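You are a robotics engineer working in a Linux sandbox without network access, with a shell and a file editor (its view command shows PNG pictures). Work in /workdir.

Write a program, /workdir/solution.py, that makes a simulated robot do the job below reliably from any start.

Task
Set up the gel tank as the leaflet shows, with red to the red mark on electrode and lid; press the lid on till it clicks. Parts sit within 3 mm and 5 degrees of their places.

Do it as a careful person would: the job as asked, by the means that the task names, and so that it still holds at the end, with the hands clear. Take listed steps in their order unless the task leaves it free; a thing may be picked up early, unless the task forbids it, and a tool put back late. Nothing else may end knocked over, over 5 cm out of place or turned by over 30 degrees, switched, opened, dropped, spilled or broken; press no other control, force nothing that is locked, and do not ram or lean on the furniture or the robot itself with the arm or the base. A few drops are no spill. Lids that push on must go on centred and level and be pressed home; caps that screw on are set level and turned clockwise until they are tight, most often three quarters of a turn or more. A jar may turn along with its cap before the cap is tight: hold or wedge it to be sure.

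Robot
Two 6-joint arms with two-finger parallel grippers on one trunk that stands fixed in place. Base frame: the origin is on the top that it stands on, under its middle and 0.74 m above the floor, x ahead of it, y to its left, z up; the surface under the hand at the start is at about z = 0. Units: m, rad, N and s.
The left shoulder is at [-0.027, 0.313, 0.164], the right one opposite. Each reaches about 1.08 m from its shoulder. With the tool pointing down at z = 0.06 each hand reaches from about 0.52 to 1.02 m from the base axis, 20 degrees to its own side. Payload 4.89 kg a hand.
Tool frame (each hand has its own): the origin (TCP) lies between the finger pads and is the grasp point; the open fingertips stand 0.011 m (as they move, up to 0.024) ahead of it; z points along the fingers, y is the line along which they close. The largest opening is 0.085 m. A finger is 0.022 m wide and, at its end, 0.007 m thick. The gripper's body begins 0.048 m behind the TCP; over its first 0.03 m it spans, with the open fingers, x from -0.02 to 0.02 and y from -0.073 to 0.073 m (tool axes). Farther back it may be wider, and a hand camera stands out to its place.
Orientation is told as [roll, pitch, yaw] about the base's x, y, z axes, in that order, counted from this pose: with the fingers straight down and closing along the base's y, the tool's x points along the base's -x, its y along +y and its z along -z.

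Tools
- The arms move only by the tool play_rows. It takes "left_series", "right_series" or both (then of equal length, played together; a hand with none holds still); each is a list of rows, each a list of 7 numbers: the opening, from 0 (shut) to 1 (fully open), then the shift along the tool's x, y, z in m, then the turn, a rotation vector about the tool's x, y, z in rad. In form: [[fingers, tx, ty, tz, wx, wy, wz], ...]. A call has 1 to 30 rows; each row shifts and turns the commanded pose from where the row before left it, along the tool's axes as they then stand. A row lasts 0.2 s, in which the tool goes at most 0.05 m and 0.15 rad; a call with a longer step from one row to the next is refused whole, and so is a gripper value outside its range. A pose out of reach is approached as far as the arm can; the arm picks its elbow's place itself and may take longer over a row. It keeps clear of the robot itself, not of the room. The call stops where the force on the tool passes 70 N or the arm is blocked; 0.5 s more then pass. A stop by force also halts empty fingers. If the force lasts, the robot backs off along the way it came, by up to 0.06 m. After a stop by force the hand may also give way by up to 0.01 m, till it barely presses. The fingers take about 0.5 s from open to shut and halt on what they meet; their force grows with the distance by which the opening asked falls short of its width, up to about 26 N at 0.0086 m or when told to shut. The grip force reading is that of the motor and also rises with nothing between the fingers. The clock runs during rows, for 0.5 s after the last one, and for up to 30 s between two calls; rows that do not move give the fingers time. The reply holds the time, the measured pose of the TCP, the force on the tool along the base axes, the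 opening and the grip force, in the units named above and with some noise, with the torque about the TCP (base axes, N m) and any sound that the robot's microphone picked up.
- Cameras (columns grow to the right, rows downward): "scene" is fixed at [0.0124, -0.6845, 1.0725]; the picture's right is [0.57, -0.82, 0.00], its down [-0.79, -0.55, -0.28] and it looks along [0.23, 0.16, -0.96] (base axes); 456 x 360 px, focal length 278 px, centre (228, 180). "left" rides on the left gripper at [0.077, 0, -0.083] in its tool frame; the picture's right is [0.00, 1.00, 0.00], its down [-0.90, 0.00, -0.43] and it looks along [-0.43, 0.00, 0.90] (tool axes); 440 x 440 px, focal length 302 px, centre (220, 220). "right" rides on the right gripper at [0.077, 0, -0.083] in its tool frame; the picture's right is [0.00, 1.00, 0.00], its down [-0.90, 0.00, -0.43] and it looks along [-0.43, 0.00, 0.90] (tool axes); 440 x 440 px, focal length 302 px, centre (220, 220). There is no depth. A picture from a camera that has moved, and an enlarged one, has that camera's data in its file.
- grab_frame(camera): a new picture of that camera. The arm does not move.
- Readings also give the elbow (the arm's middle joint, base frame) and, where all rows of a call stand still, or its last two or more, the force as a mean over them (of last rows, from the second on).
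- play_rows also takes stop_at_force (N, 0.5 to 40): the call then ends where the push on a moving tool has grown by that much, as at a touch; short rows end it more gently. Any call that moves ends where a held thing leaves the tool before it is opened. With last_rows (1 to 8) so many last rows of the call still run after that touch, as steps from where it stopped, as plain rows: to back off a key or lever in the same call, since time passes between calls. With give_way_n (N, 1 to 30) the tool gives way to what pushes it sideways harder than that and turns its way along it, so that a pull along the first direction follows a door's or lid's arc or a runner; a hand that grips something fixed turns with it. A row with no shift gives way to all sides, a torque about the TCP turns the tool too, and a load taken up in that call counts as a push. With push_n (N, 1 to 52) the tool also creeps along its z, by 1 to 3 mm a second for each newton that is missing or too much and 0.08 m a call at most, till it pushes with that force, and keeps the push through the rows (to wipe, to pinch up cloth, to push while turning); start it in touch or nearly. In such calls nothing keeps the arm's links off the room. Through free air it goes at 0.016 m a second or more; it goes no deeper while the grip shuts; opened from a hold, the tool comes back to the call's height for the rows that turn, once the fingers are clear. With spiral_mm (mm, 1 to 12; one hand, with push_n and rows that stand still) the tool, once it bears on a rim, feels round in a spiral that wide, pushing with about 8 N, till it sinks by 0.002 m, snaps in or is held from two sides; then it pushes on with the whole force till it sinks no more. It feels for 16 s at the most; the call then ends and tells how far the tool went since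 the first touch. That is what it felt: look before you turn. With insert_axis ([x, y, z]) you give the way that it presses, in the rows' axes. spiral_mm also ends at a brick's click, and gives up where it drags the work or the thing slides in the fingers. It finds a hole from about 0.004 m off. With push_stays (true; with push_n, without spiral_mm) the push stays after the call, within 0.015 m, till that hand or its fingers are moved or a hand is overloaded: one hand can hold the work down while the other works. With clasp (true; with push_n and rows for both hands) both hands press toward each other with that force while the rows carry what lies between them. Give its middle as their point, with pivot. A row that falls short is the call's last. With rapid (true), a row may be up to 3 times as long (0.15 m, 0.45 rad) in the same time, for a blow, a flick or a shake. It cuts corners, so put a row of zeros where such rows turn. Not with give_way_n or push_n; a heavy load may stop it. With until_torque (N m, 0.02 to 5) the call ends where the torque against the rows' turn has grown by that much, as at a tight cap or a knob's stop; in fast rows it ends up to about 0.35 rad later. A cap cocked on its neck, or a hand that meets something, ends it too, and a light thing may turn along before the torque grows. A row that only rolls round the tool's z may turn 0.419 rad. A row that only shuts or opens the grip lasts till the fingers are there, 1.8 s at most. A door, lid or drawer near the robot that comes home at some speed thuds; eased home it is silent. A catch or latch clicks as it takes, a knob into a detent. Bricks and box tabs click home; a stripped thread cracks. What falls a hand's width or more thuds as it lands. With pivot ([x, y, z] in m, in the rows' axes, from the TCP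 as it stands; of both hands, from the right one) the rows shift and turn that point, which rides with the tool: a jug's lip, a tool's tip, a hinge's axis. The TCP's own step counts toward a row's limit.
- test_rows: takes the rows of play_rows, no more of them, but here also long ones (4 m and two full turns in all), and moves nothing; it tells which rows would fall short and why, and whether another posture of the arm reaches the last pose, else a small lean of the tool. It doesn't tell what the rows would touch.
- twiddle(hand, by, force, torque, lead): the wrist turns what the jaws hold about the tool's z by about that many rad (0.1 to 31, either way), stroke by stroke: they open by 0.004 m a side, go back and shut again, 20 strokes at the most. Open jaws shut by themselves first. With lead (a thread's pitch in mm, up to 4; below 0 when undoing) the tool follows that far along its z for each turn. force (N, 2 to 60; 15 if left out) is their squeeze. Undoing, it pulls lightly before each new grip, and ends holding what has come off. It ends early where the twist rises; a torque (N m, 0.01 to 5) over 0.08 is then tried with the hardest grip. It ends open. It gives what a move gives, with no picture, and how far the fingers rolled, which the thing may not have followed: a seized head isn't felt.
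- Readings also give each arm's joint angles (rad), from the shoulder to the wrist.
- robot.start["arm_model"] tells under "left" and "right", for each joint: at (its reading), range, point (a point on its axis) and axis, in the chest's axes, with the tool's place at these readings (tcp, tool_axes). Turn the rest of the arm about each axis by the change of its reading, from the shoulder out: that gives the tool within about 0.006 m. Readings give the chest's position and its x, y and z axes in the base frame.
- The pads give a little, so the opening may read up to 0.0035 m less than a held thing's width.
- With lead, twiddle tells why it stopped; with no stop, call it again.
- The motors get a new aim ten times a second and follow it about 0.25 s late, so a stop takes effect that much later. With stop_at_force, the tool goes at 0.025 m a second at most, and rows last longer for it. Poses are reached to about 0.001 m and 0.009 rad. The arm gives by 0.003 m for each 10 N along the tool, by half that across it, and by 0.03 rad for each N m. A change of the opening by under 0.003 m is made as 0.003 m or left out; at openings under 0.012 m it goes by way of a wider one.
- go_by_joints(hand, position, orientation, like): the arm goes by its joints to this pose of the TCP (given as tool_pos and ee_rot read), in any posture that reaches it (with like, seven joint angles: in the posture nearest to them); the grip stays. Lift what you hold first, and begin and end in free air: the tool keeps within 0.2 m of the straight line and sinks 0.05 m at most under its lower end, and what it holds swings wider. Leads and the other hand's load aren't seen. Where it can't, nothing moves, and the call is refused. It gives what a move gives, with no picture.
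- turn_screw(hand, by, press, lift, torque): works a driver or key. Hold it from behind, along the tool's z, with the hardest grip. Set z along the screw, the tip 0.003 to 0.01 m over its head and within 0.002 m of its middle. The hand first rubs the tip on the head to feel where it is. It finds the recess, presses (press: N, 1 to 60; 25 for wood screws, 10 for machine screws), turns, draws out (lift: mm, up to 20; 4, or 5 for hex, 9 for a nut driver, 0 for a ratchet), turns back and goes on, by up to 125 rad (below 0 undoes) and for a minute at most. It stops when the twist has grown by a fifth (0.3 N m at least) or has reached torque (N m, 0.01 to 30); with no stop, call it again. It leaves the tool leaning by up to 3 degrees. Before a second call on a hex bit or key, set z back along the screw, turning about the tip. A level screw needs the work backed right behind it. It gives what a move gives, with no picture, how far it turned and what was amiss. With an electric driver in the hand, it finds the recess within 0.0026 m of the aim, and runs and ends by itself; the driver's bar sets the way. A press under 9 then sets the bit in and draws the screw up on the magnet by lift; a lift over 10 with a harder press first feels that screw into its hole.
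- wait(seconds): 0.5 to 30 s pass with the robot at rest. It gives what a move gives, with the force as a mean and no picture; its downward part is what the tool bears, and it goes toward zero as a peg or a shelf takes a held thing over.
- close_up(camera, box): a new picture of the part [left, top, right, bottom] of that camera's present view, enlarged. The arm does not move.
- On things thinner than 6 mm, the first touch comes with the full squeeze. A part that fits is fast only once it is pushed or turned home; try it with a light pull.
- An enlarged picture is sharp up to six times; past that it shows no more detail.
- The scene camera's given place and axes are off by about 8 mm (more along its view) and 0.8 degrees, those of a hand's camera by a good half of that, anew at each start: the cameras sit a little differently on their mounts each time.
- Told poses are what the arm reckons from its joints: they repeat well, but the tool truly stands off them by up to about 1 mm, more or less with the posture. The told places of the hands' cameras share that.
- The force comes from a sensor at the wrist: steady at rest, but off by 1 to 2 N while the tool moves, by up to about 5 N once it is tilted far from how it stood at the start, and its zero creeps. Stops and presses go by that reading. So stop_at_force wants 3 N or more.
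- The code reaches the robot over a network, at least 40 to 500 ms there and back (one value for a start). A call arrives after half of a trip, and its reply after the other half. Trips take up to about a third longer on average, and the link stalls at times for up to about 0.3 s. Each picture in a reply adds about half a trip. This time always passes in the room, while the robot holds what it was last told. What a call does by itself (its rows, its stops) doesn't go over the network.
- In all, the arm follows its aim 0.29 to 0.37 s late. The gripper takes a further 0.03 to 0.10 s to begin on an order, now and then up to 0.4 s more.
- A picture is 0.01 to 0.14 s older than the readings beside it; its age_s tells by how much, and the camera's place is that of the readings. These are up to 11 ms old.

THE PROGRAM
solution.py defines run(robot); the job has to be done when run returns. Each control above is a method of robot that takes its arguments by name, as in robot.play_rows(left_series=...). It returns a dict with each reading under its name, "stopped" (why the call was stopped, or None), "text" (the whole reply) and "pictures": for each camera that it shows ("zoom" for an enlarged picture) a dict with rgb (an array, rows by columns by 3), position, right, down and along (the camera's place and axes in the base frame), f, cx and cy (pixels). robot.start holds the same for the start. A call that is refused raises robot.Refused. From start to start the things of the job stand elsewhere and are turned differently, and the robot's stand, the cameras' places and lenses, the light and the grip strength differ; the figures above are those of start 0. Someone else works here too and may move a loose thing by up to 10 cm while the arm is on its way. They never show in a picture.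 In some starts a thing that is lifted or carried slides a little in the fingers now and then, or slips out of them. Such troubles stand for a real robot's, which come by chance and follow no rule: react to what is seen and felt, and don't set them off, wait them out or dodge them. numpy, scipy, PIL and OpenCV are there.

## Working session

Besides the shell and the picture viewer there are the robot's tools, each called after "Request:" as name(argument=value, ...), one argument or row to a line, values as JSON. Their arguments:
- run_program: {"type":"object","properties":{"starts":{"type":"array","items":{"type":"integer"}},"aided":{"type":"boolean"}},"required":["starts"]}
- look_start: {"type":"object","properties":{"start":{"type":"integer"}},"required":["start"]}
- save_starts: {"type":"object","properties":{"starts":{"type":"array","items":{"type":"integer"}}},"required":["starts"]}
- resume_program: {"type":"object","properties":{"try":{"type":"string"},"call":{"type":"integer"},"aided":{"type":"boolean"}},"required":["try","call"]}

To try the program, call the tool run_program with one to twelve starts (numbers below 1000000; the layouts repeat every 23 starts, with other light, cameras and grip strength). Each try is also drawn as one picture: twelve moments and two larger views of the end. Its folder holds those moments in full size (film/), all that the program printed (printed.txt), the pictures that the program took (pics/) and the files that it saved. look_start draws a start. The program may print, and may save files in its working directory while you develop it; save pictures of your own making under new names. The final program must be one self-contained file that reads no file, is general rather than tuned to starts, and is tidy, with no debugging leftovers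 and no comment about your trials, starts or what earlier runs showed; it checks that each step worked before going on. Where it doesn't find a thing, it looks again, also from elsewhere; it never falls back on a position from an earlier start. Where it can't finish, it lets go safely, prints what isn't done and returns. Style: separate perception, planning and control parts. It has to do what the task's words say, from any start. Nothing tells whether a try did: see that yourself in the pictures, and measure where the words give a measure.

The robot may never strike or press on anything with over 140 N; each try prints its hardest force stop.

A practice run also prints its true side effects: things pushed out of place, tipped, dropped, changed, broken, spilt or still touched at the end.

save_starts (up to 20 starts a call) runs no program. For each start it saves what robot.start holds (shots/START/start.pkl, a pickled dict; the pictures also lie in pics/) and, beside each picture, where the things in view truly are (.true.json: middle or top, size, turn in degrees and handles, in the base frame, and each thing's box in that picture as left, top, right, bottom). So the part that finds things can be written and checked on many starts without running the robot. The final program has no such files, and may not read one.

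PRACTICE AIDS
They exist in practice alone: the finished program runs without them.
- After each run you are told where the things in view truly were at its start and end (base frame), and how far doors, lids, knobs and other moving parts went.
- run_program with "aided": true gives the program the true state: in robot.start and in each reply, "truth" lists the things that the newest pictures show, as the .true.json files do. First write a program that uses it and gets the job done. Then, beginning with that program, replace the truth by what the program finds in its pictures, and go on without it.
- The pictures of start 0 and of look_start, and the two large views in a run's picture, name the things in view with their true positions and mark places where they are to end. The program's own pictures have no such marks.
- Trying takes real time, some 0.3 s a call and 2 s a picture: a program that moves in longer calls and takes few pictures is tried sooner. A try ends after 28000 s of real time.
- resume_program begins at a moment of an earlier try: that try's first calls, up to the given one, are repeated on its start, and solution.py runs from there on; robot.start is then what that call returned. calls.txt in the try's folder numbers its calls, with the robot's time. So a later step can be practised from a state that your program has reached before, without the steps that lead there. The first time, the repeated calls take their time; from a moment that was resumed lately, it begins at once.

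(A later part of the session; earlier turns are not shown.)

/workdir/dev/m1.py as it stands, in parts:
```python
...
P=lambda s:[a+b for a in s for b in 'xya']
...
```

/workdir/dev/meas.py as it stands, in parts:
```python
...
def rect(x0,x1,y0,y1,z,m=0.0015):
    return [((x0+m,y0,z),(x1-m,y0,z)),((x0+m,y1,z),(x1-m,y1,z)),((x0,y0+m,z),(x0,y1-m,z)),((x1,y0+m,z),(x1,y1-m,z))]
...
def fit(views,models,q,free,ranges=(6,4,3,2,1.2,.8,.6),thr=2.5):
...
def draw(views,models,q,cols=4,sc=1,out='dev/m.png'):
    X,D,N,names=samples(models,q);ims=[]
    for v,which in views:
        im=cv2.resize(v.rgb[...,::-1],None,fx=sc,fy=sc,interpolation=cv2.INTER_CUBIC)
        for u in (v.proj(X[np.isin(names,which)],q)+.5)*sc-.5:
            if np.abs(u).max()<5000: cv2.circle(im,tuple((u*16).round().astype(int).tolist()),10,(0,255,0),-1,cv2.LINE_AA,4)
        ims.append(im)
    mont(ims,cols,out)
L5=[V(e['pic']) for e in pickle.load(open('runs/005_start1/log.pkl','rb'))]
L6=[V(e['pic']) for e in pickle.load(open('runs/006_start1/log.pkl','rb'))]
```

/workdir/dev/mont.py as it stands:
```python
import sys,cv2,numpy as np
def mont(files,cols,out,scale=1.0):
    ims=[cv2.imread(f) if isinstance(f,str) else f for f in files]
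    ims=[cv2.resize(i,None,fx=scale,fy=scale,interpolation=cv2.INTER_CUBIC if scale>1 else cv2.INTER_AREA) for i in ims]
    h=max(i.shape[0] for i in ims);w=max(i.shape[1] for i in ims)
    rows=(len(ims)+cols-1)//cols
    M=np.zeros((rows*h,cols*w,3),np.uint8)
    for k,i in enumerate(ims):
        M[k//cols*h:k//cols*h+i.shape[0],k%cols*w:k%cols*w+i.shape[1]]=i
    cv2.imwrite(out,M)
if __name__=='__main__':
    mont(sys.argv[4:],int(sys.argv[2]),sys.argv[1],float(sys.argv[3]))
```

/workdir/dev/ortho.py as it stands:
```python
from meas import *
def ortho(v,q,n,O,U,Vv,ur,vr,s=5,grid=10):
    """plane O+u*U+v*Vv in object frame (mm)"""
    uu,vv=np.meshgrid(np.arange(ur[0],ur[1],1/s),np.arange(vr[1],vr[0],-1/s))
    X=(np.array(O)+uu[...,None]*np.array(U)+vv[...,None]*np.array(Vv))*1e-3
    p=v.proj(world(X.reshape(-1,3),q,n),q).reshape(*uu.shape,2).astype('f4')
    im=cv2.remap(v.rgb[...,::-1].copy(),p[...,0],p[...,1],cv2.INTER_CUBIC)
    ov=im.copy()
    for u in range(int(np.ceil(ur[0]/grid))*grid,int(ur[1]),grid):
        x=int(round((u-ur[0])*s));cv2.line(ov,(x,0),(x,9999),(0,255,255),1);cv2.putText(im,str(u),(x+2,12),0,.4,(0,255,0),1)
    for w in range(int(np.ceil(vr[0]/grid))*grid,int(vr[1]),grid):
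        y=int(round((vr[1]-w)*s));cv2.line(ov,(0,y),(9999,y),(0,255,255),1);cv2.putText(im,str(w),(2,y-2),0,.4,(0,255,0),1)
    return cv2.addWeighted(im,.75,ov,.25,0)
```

View /workdir/dev/m.png

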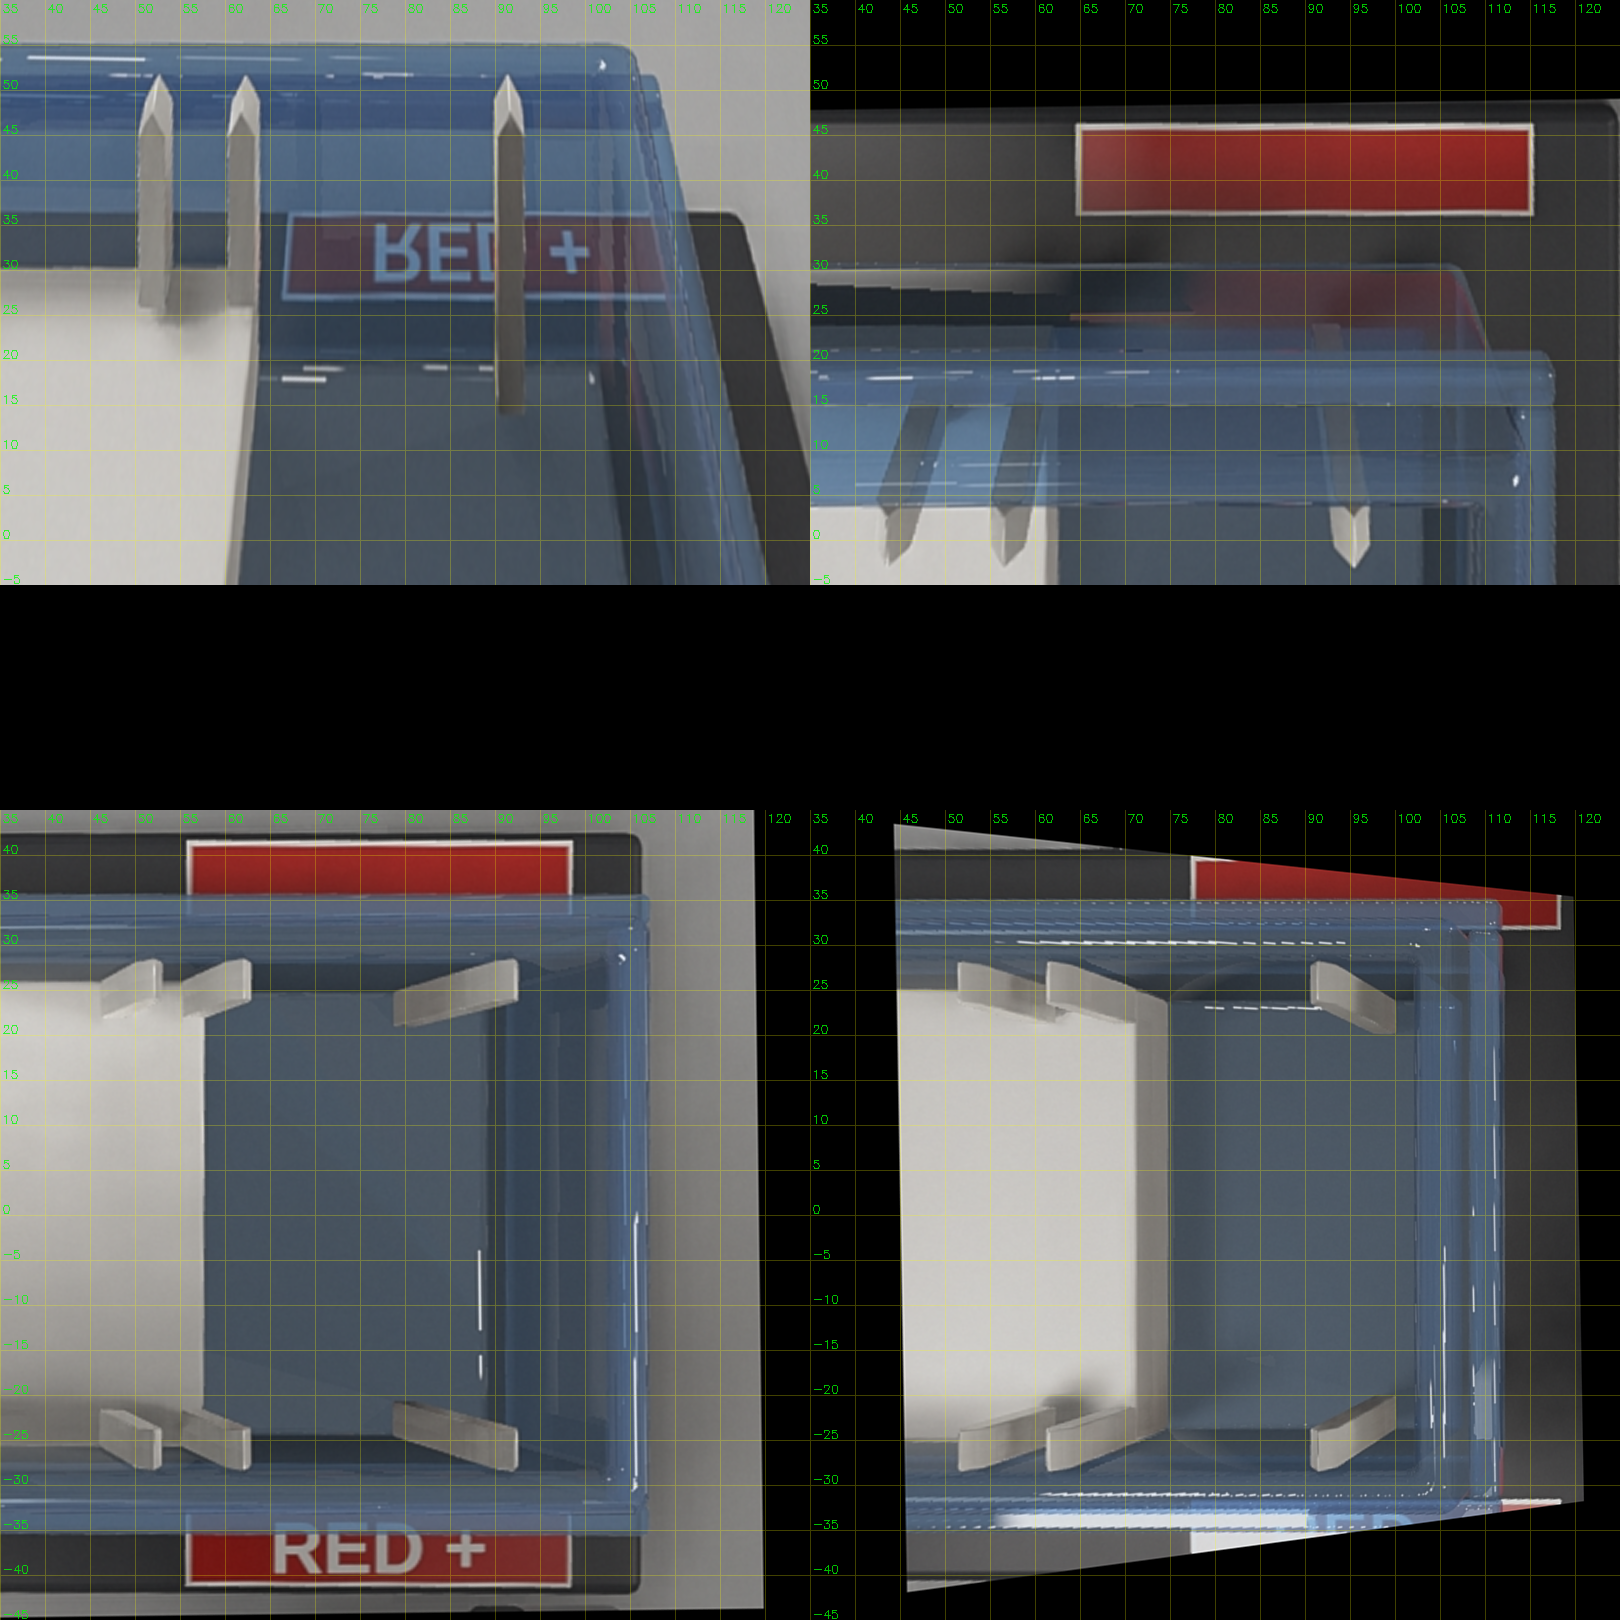

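```bash
cd /workdir; cat > dev/m3.py <<'E'
from ortho import *
import m1
q=pickle.load(open('dev/q2.pkl','rb'))
q.update(bz=.008,w1=.048,w0=.038,l0=.065,l1=.115,r1=.0523,r2=.0623,r3=.092,rt=.0017,ry0=.024,fz=.012)
def tank(q):
    S=[((s*q['pl'],-.018,q['pz']),(s*q['pl'],.018,q['pz'])) for s in(-1,1)]
    return S
def labels(q):
    S=[]
    for s in(-1,1):
        for t in(-1,1):
            S+=[((s*(q['l0']+.003),t*q['w1'],q['bz']),(s*(q['l1']-.003),t*q['w1'],q['bz']))]
            S+=[((s*l,t*.042,q['bz']),(s*l,t*.047,q['bz'])) for l in (q['l0'],q['l1'])]
    return S
def far(q):
    return [((-.12,-q['bw'],q['bz']),(.12,-q['bw'],q['bz']))]
def ribs(q):
    S=[]
    for s in(-1,1):
        for r in('r1','r2','r3'):
            for e in(-1,1):
                S+=[((s*q[r]+e*q['rt'],-q['ry0'],.028),(s*q[r]+e*q['rt'],-q['ry0'],.043))]
    return S
import meas
w0=meas.world
meas.world=lambda X,q,n:w0(X,q,n[0])
M=dict(T=tank,Tl=labels,Tr=ribs,**m1.M)
vs=[(L5[i],['T','Tl']) for i in (1,3,9,11)]+[(L5[i],['T','Tl','Tr']) for i in (5,7)]+[(L6[i],['T','Tl']) for i in (1,3,5)]
fit(vs,M,q,'Tx Ty Ta pl pz l0 l1 w1 bz'.split(),ranges=(1.5,1,.6))
fit(vs+m1.vs,M,q,m1.cal+m1.P('KGEC')+'Tx Ty Ta pl pz l0 l1 w1 bz r1 r2 r3 rt df k1'.split(),ranges=(1.5,1,.6))
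draw(vs[:9],M,q,3,1.4)
pickle.dump(q,open('dev/q3.pkl','wb'))
E
python3 dev/m3.py
```

```text
n 767 median mm 0.258 {'Tx': 630.95, 'Ty': 282.62, 'Ta': 2323.94, 'pl': 63.29, 'pz': 25.41, 'l0': 64.72, 'l1': 115.87, 'w1': 48.76, 'bz': 6.77}
n 2862 median mm 0.106 {'tx': 0.27, 'ty': -0.88, 'tz': 7.93, 'rx': 1.6, 'ry': 1.2, 'rz': -9.14, 'Kx': 757.34, 'Ky': 515.85, 'Ka': 786.96, 'Gx': 313.15, 'Gy': 227.38, 'Ga': 789.31, 'Ex': 253.97, 'Ey': 168.0, 'Ea': 786.99, 'Cx': 503.9, 'Cy': 196.75, 'Ca': 2840.32, 'Tx': 630.94, 'Ty': 282.72, 'Ta': 2316.57, 'pl': 63.33, 'pz': 25.53, 'l0': 65.41, 'l1': 115.78, 'w1': 48.78, 'bz': 6.55, 'r1': 52.51, 'r2': 62.35, 'r3': 91.83, 'rt': 1.83, 'df': -8.1, 'k1': 20.85}
```

View /workdir/dev/m.png

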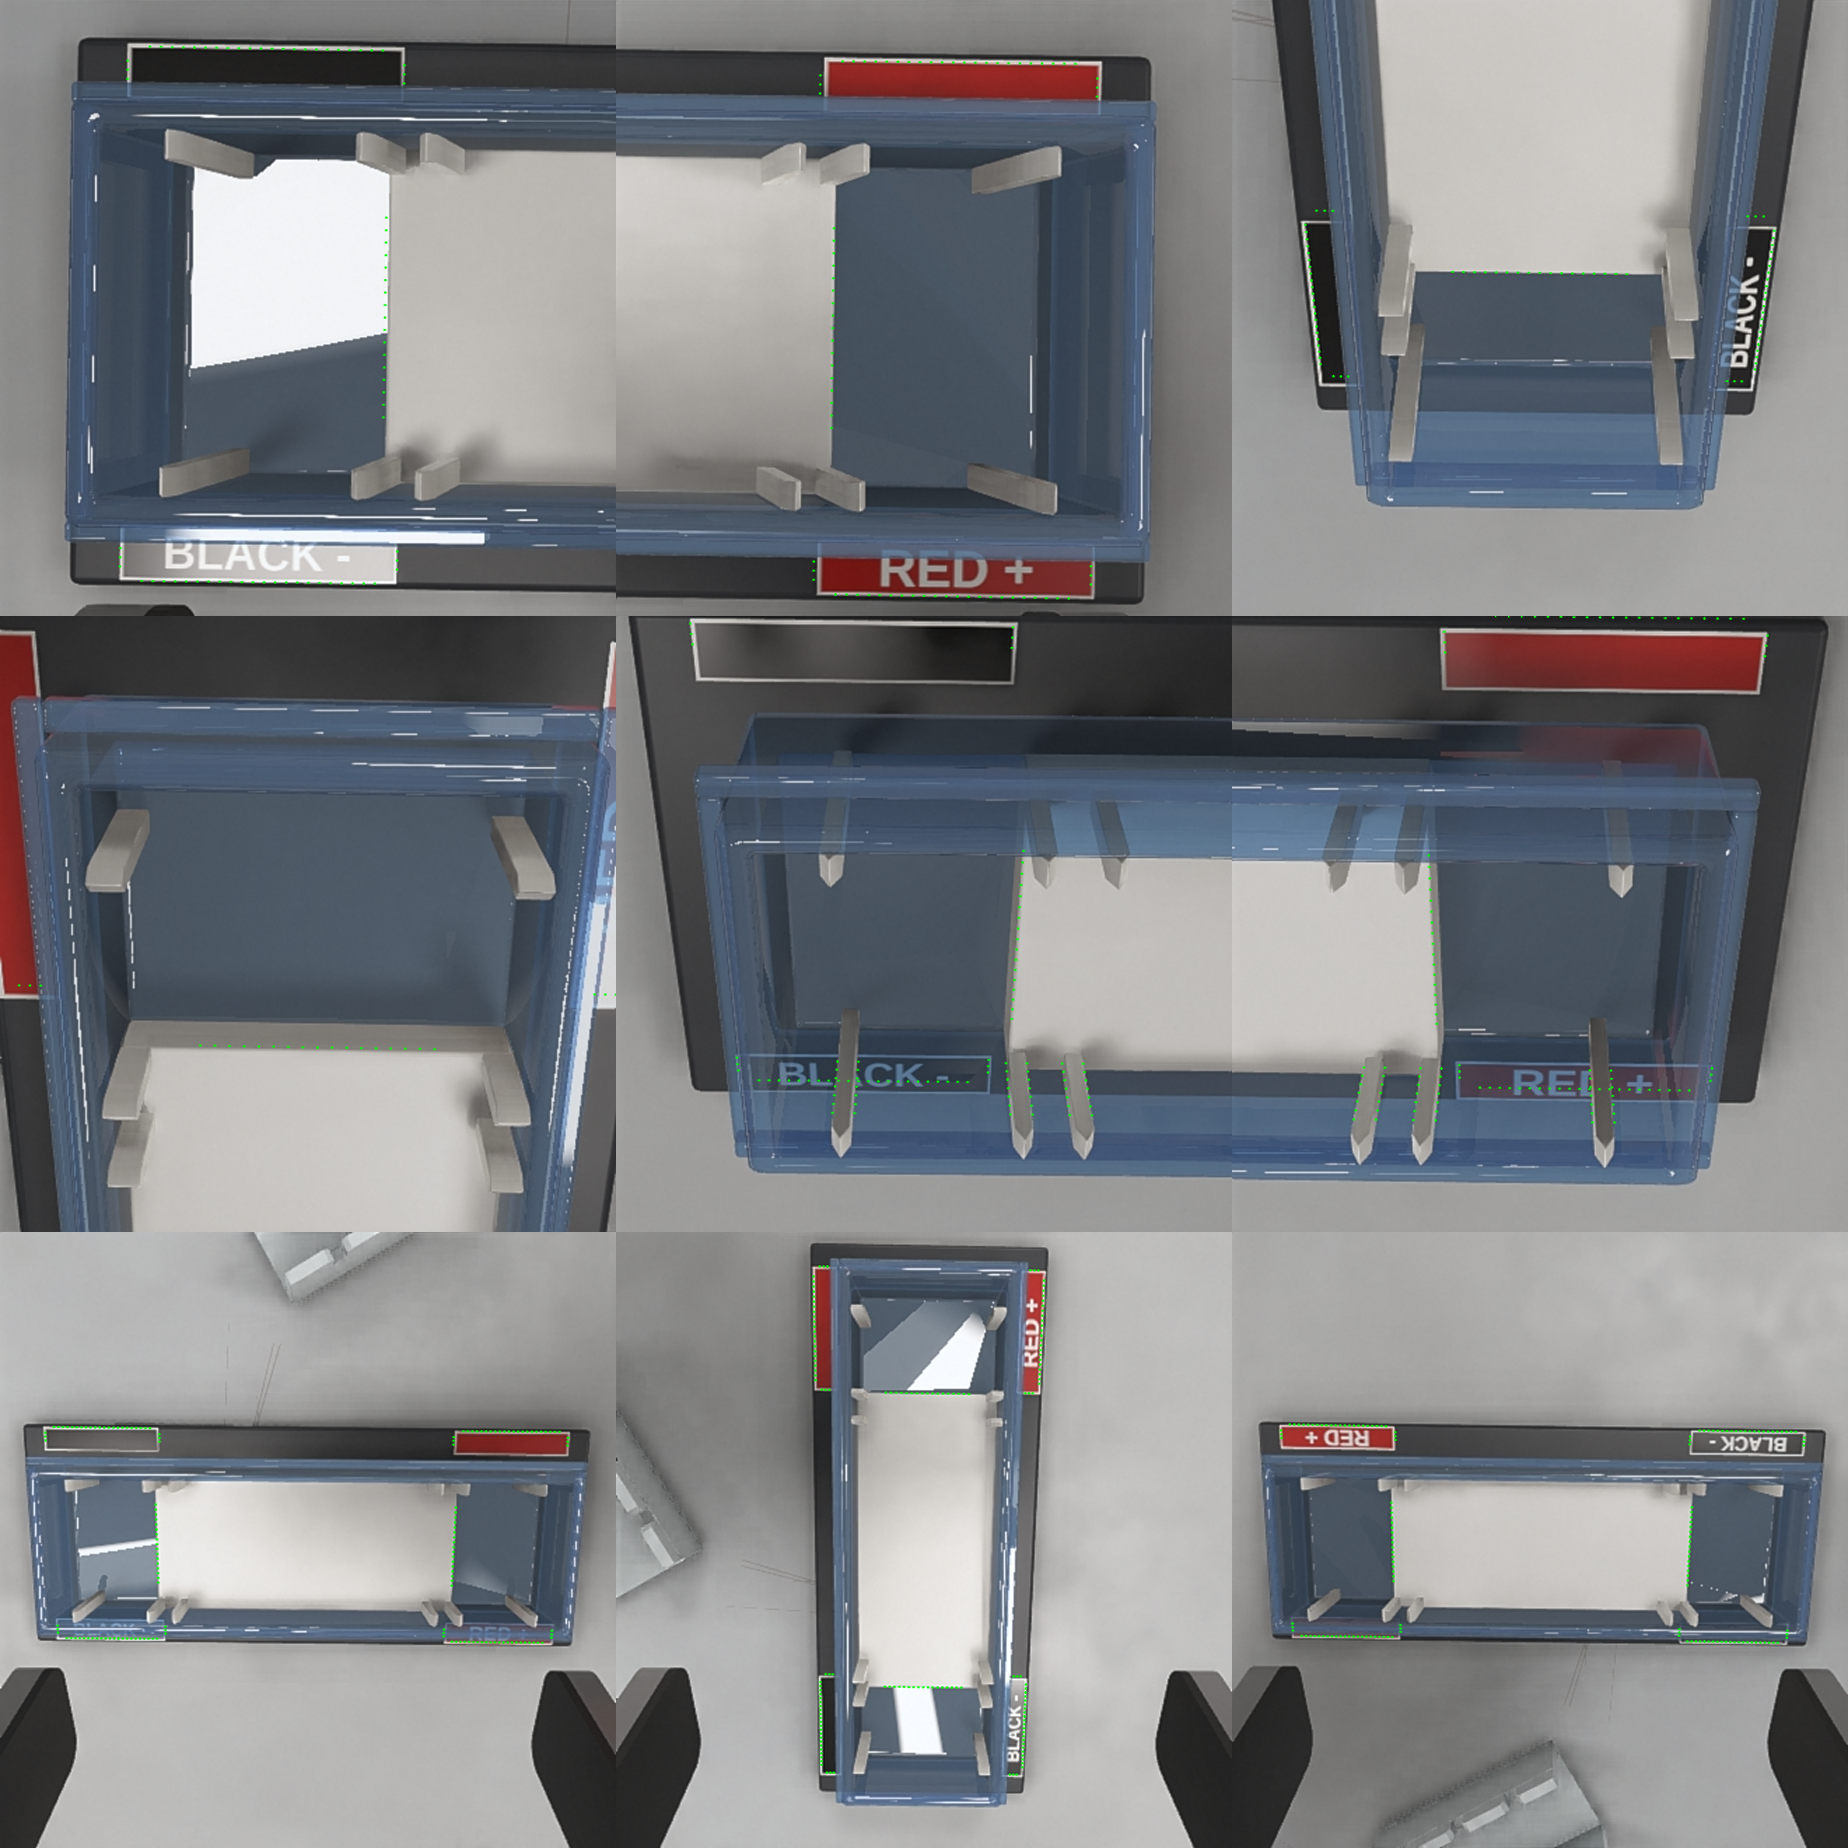

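```bash
cd /workdir; sed -i 's/q.update(bz=.008,w1=.048,w0=.038,l0=.065,l1=.115/q.update(bz=.0115,pz=.025,w1=.0478,w0=.038,l0=.064,l1=.114/' dev/m3.py; cat >> dev/m3.py <<'E'
q.update(df=0,k1=0)
fit(vs+m1.vs,M,q,m1.cal+m1.P('KGEC')+'Tx Ty Ta pl pz l0 l1 w1 bz r1 r2 r3 rt'.split(),ranges=(1,.6))
pickle.dump(q,open('dev/q3.pkl','wb'))
mont([ortho(L5[7],q,'T',(0,-24,0),(1,0,0),(0,0,1),(40,125),(5,55),9,5),
 ortho(L5[7],q,'T',(0,0,q['bz']*1e3),(1,0,0),(0,1,0),(40,125),(5,55),9,5),
 ortho(L5[7],q,'T',(0,35.5,0),(1,0,0),(0,0,1),(40,125),(5,55),9,5),
 ortho(L5[9],q,'T',(-106,0,0),(0,1,0),(0,0,1),(-42,42),(5,55),9,5),
 ortho(L5[11],q,'T',(109,0,0),(0,1,0),(0,0,1),(-42,42),(5,55),9,5),
 ortho(L5[3],q,'T',(0,0,48),(1,0,0),(0,1,0),(40,125),(-5,45),9,5)],2,'dev/m.png')
E
python3 dev/m3.py
```

```text
n 797 median mm 0.334 {'Tx': 631.11, 'Ty': 283.06, 'Ta': 2320.89, 'pl': 63.76, 'pz': 25.13, 'l0': 65.22, 'l1': 114.76, 'w1': 48.01, 'bz': 9.55}
n 2904 median mm 0.103 {'tx': 0.18, 'ty': -1.34, 'tz': 7.94, 'rx': -0.83, 'ry': 1.51, 'rz': -8.56, 'Kx': 757.36, 'Ky': 515.83, 'Ka': 786.26, 'Gx': 313.1, 'Gy': 227.34, 'Ga': 788.43, 'Ex': 253.99, 'Ey': 167.95, 'Ea': 786.62, 'Cx': 503.93, 'Cy': 196.75, 'Ca': 2839.92, 'Tx': 631.19, 'Ty': 282.93, 'Ta': 2315.48, 'pl': 63.35, 'pz': 25.73, 'l0': 64.9, 'l1': 115.19, 'w1': 48.32, 'bz': 9.66, 'r1': 52.47, 'r2': 62.31, 'r3': 91.8, 'rt': 1.85, 'df': -5.77, 'k1': -18.16}
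n 2894 median mm 0.106 {'tx': 0.23, 'ty': -1.28, 'tz': 6.6, 'rx': -0.56, 'ry': 1.26, 'rz': -9.25, 'Kx': 757.36, 'Ky': 515.84, 'Ka': 787.02, 'Gx': 313.11, 'Gy': 227.32, 'Ga': 788.99, 'Ex': 254.0, 'Ey': 167.95, 'Ea': 787.31, 'Cx': 503.92, 'Cy': 196.75, 'Ca': 2840.66, 'Tx': 631.13, 'Ty': 282.9, 'Ta': 2316.59, 'pl': 63.26, 'pz': 25.67, 'l0': 64.72, 'l1': 115.23, 'w1': 48.2, 'bz': 9.8, 'r1': 52.48, 'r2': 62.31, 'r3': 91.84, 'rt': 1.84}
```

View /workdir/dev/m.png

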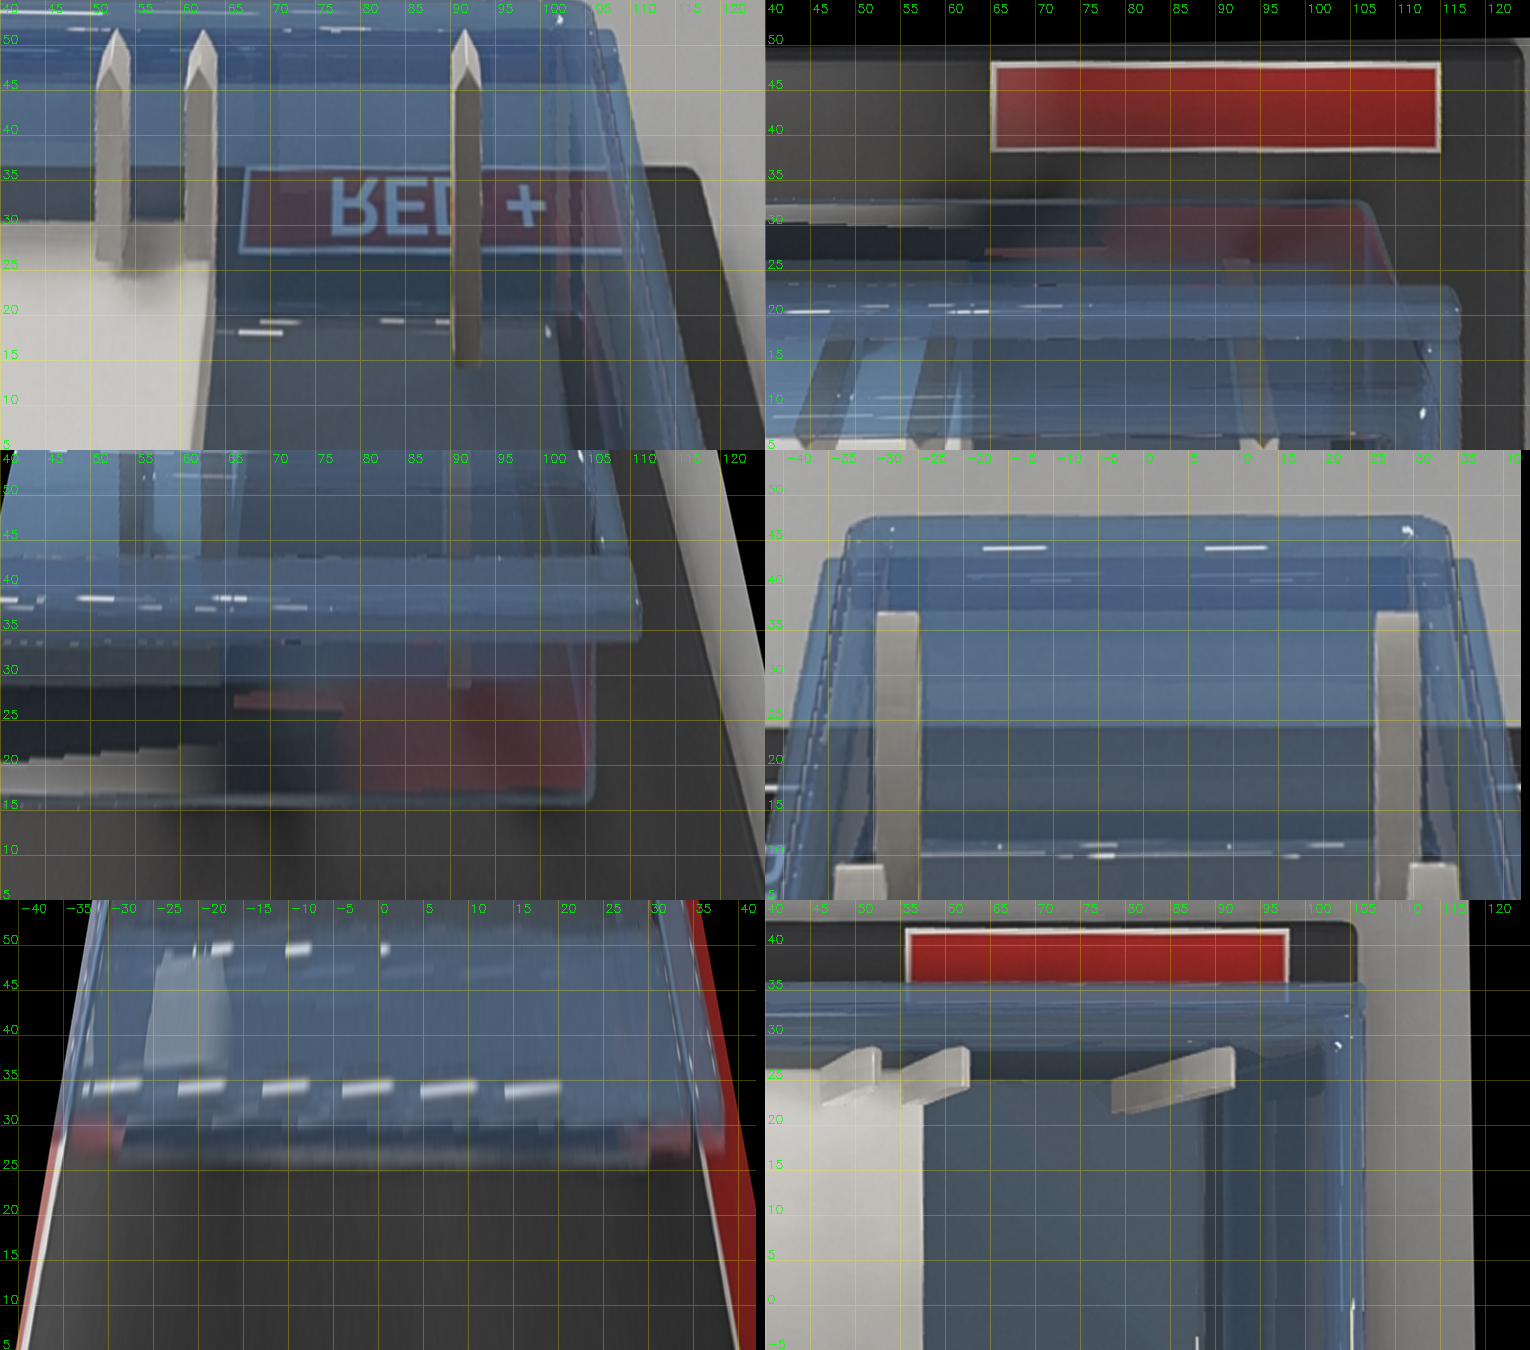

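```bash
cd /workdir; cat > dev/m4.py <<'E'
from ortho import *
q=pickle.load(open('dev/q3.pkl','rb'))
q.update(Lx=.652,Ly=.699,La=np.radians(1),hl=.023,hw=.006,hz=.064,ll=.111,lw=.037,lz=.05)
def lid(q): return rect(-q['hl'],q['hl'],-q['hw'],q['hw'],q['hz'],.002)
vs=[(L6[i],['L']) for i in (34,35)]
fit(vs,dict(L=lid),q,'Lx Ly La hl hw'.split(),ranges=(3,2,1.5,1,.6))
ims=[ortho(L6[35],q,'L',(0,0,50),(1,0,0),(0,1,0),(-5,120),(-10,45),6,5),
 ortho(L6[37],q,'L',(0,-37,0),(1,0,0),(0,0,1),(-5,120),(-3,55),6,5),
 ortho(L6[37],q,'L',(0,-6,0),(1,0,0),(0,0,1),(-5,120),(25,75),6,5),
 ortho(L6[35],q,'L',(0,0,60),(1,0,0),(0,1,0),(-5,120),(-20,20),6,5),
 ortho(L6[9],q,'C',(0,28,0),(1,0,0),(0,0,1),(-60,60),(-3,45),6,5) if 0 else ortho(L6[9],q,'C',(0,-28,0),(1,0,0),(0,0,1),(-60,60),(-3,45),6,5),
 ortho(L6[33],q,'K',(0,28,0),(1,0,0),(0,0,1),(-60,65),(-3,55),6,5),
 ortho(L6[27],q,'K',(-44.5,0,0),(0,1,0),(0,0,1),(-60,60),(-3,55),6,5),
 ortho(L6[17],q,'E',(0,28,0),(1,0,0),(0,0,1),(-60,60),(-3,58),6,5),
 ortho(L6[25],q,'G',(0,0,4),(1,0,0),(0,1,0),(-60,60),(-10,45),6,5),
 ortho(L6[31],q,'K',(0,0,4),(1,0,0),(0,1,0),(-40,80),(-10,45),6,5),
 ]
mont(ims,2,'dev/m.png')
E
python3 dev/m4.py
```

```text
n 104 median mm 0.027 {'Lx': 652.91, 'Ly': 698.5, 'La': 14.64, 'hl': 24.61, 'hw': 6.82}
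```

View /workdir/dev/m.png

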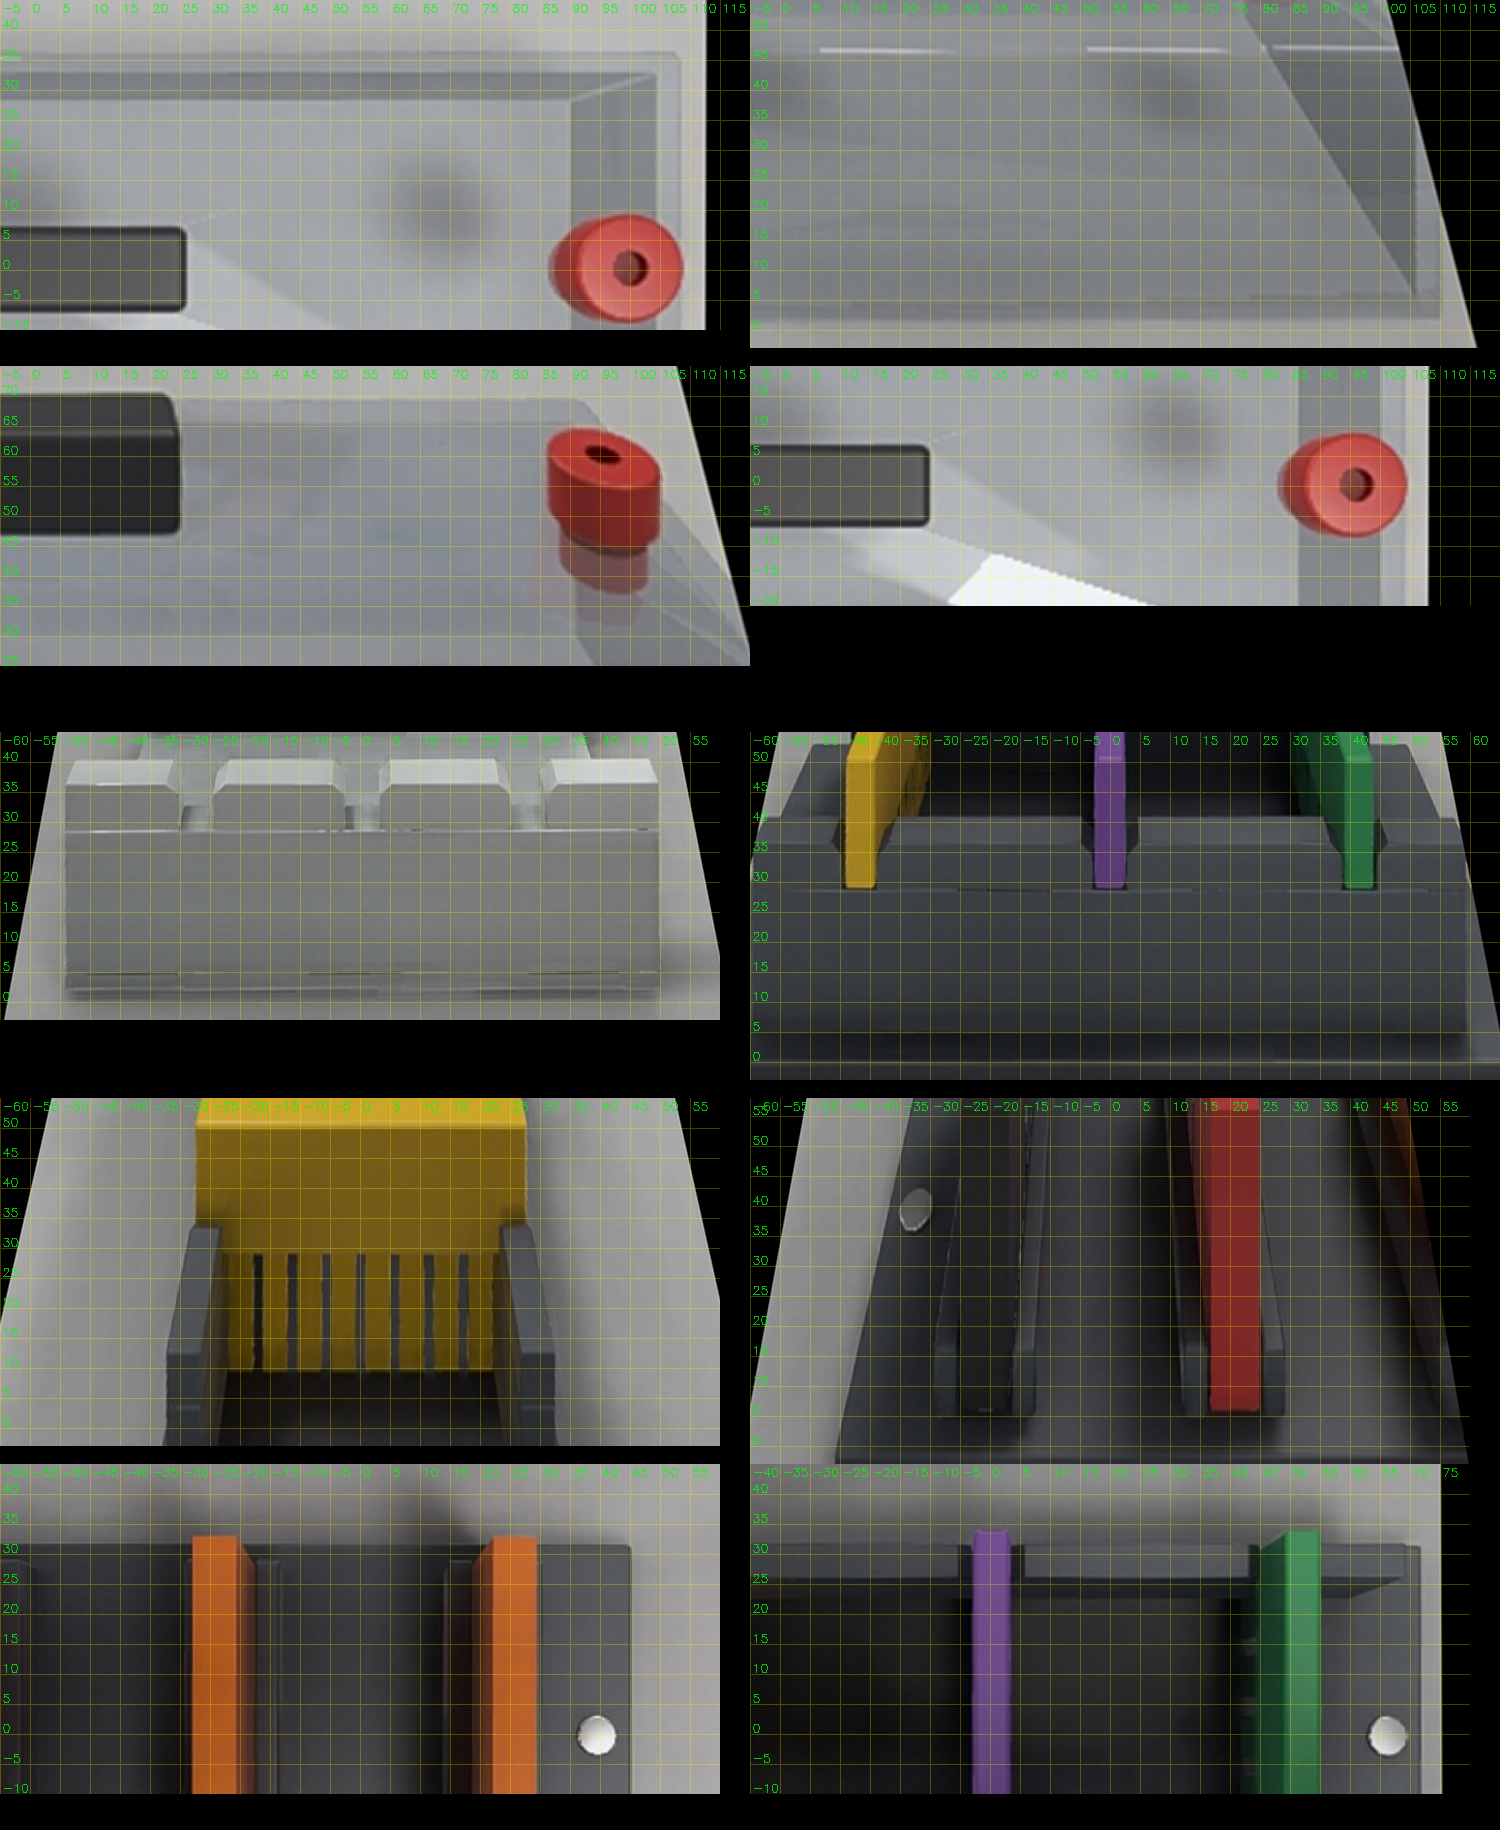

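```bash
cd /workdir; cat > dev/mast.py <<'E'
import json,pickle,numpy as np,cv2
from mont import mont
ims=[]
for i in (0,6,11,23,25,29):
    s=pickle.load(open(f'shots/{i}/start.pkl','rb'));P=s['pictures']['scene']
    im=cv2.resize(P['rgb'][...,::-1],None,fx=1.3,fy=1.3,interpolation=cv2.INTER_CUBIC)
    def pr(W):
        d=np.array(W)-P['position'];z=d@P['along']
        return int(1.3*(P['cx']+P['f']*(d@P['right'])/z)),int(1.3*(P['cy']+P['f']*(d@P['down'])/z))
    for z in np.arange(0,min(1.01,P['position'][2]-.2),.1):
        cv2.circle(im,pr([0,0,z]),2,(0,255,0),-1)
    for t in json.load(open(f'shots/{i}/pics/000_scene.true.json'))['things']:
        if t['name']=='gel tank leaflet':
            a=np.radians(t['yaw']);R=np.array([[np.cos(a),-np.sin(a),0],[np.sin(a),np.cos(a),0],[0,0,1]]);c=np.array(t['centre'])*[1,1,0]
            for x in(-.21,.21):
                for y,z in((-.0965,0),(.0965,0),(.0965,.265),(.06,.265)):
                    cv2.circle(im,pr(c+R@[x,y,z]),2,(0,0,255),-1)
    ims.append(im)
mont(ims,3,'dev/m.png')
E
python3 dev/mast.py
```

```text
(no output)
```

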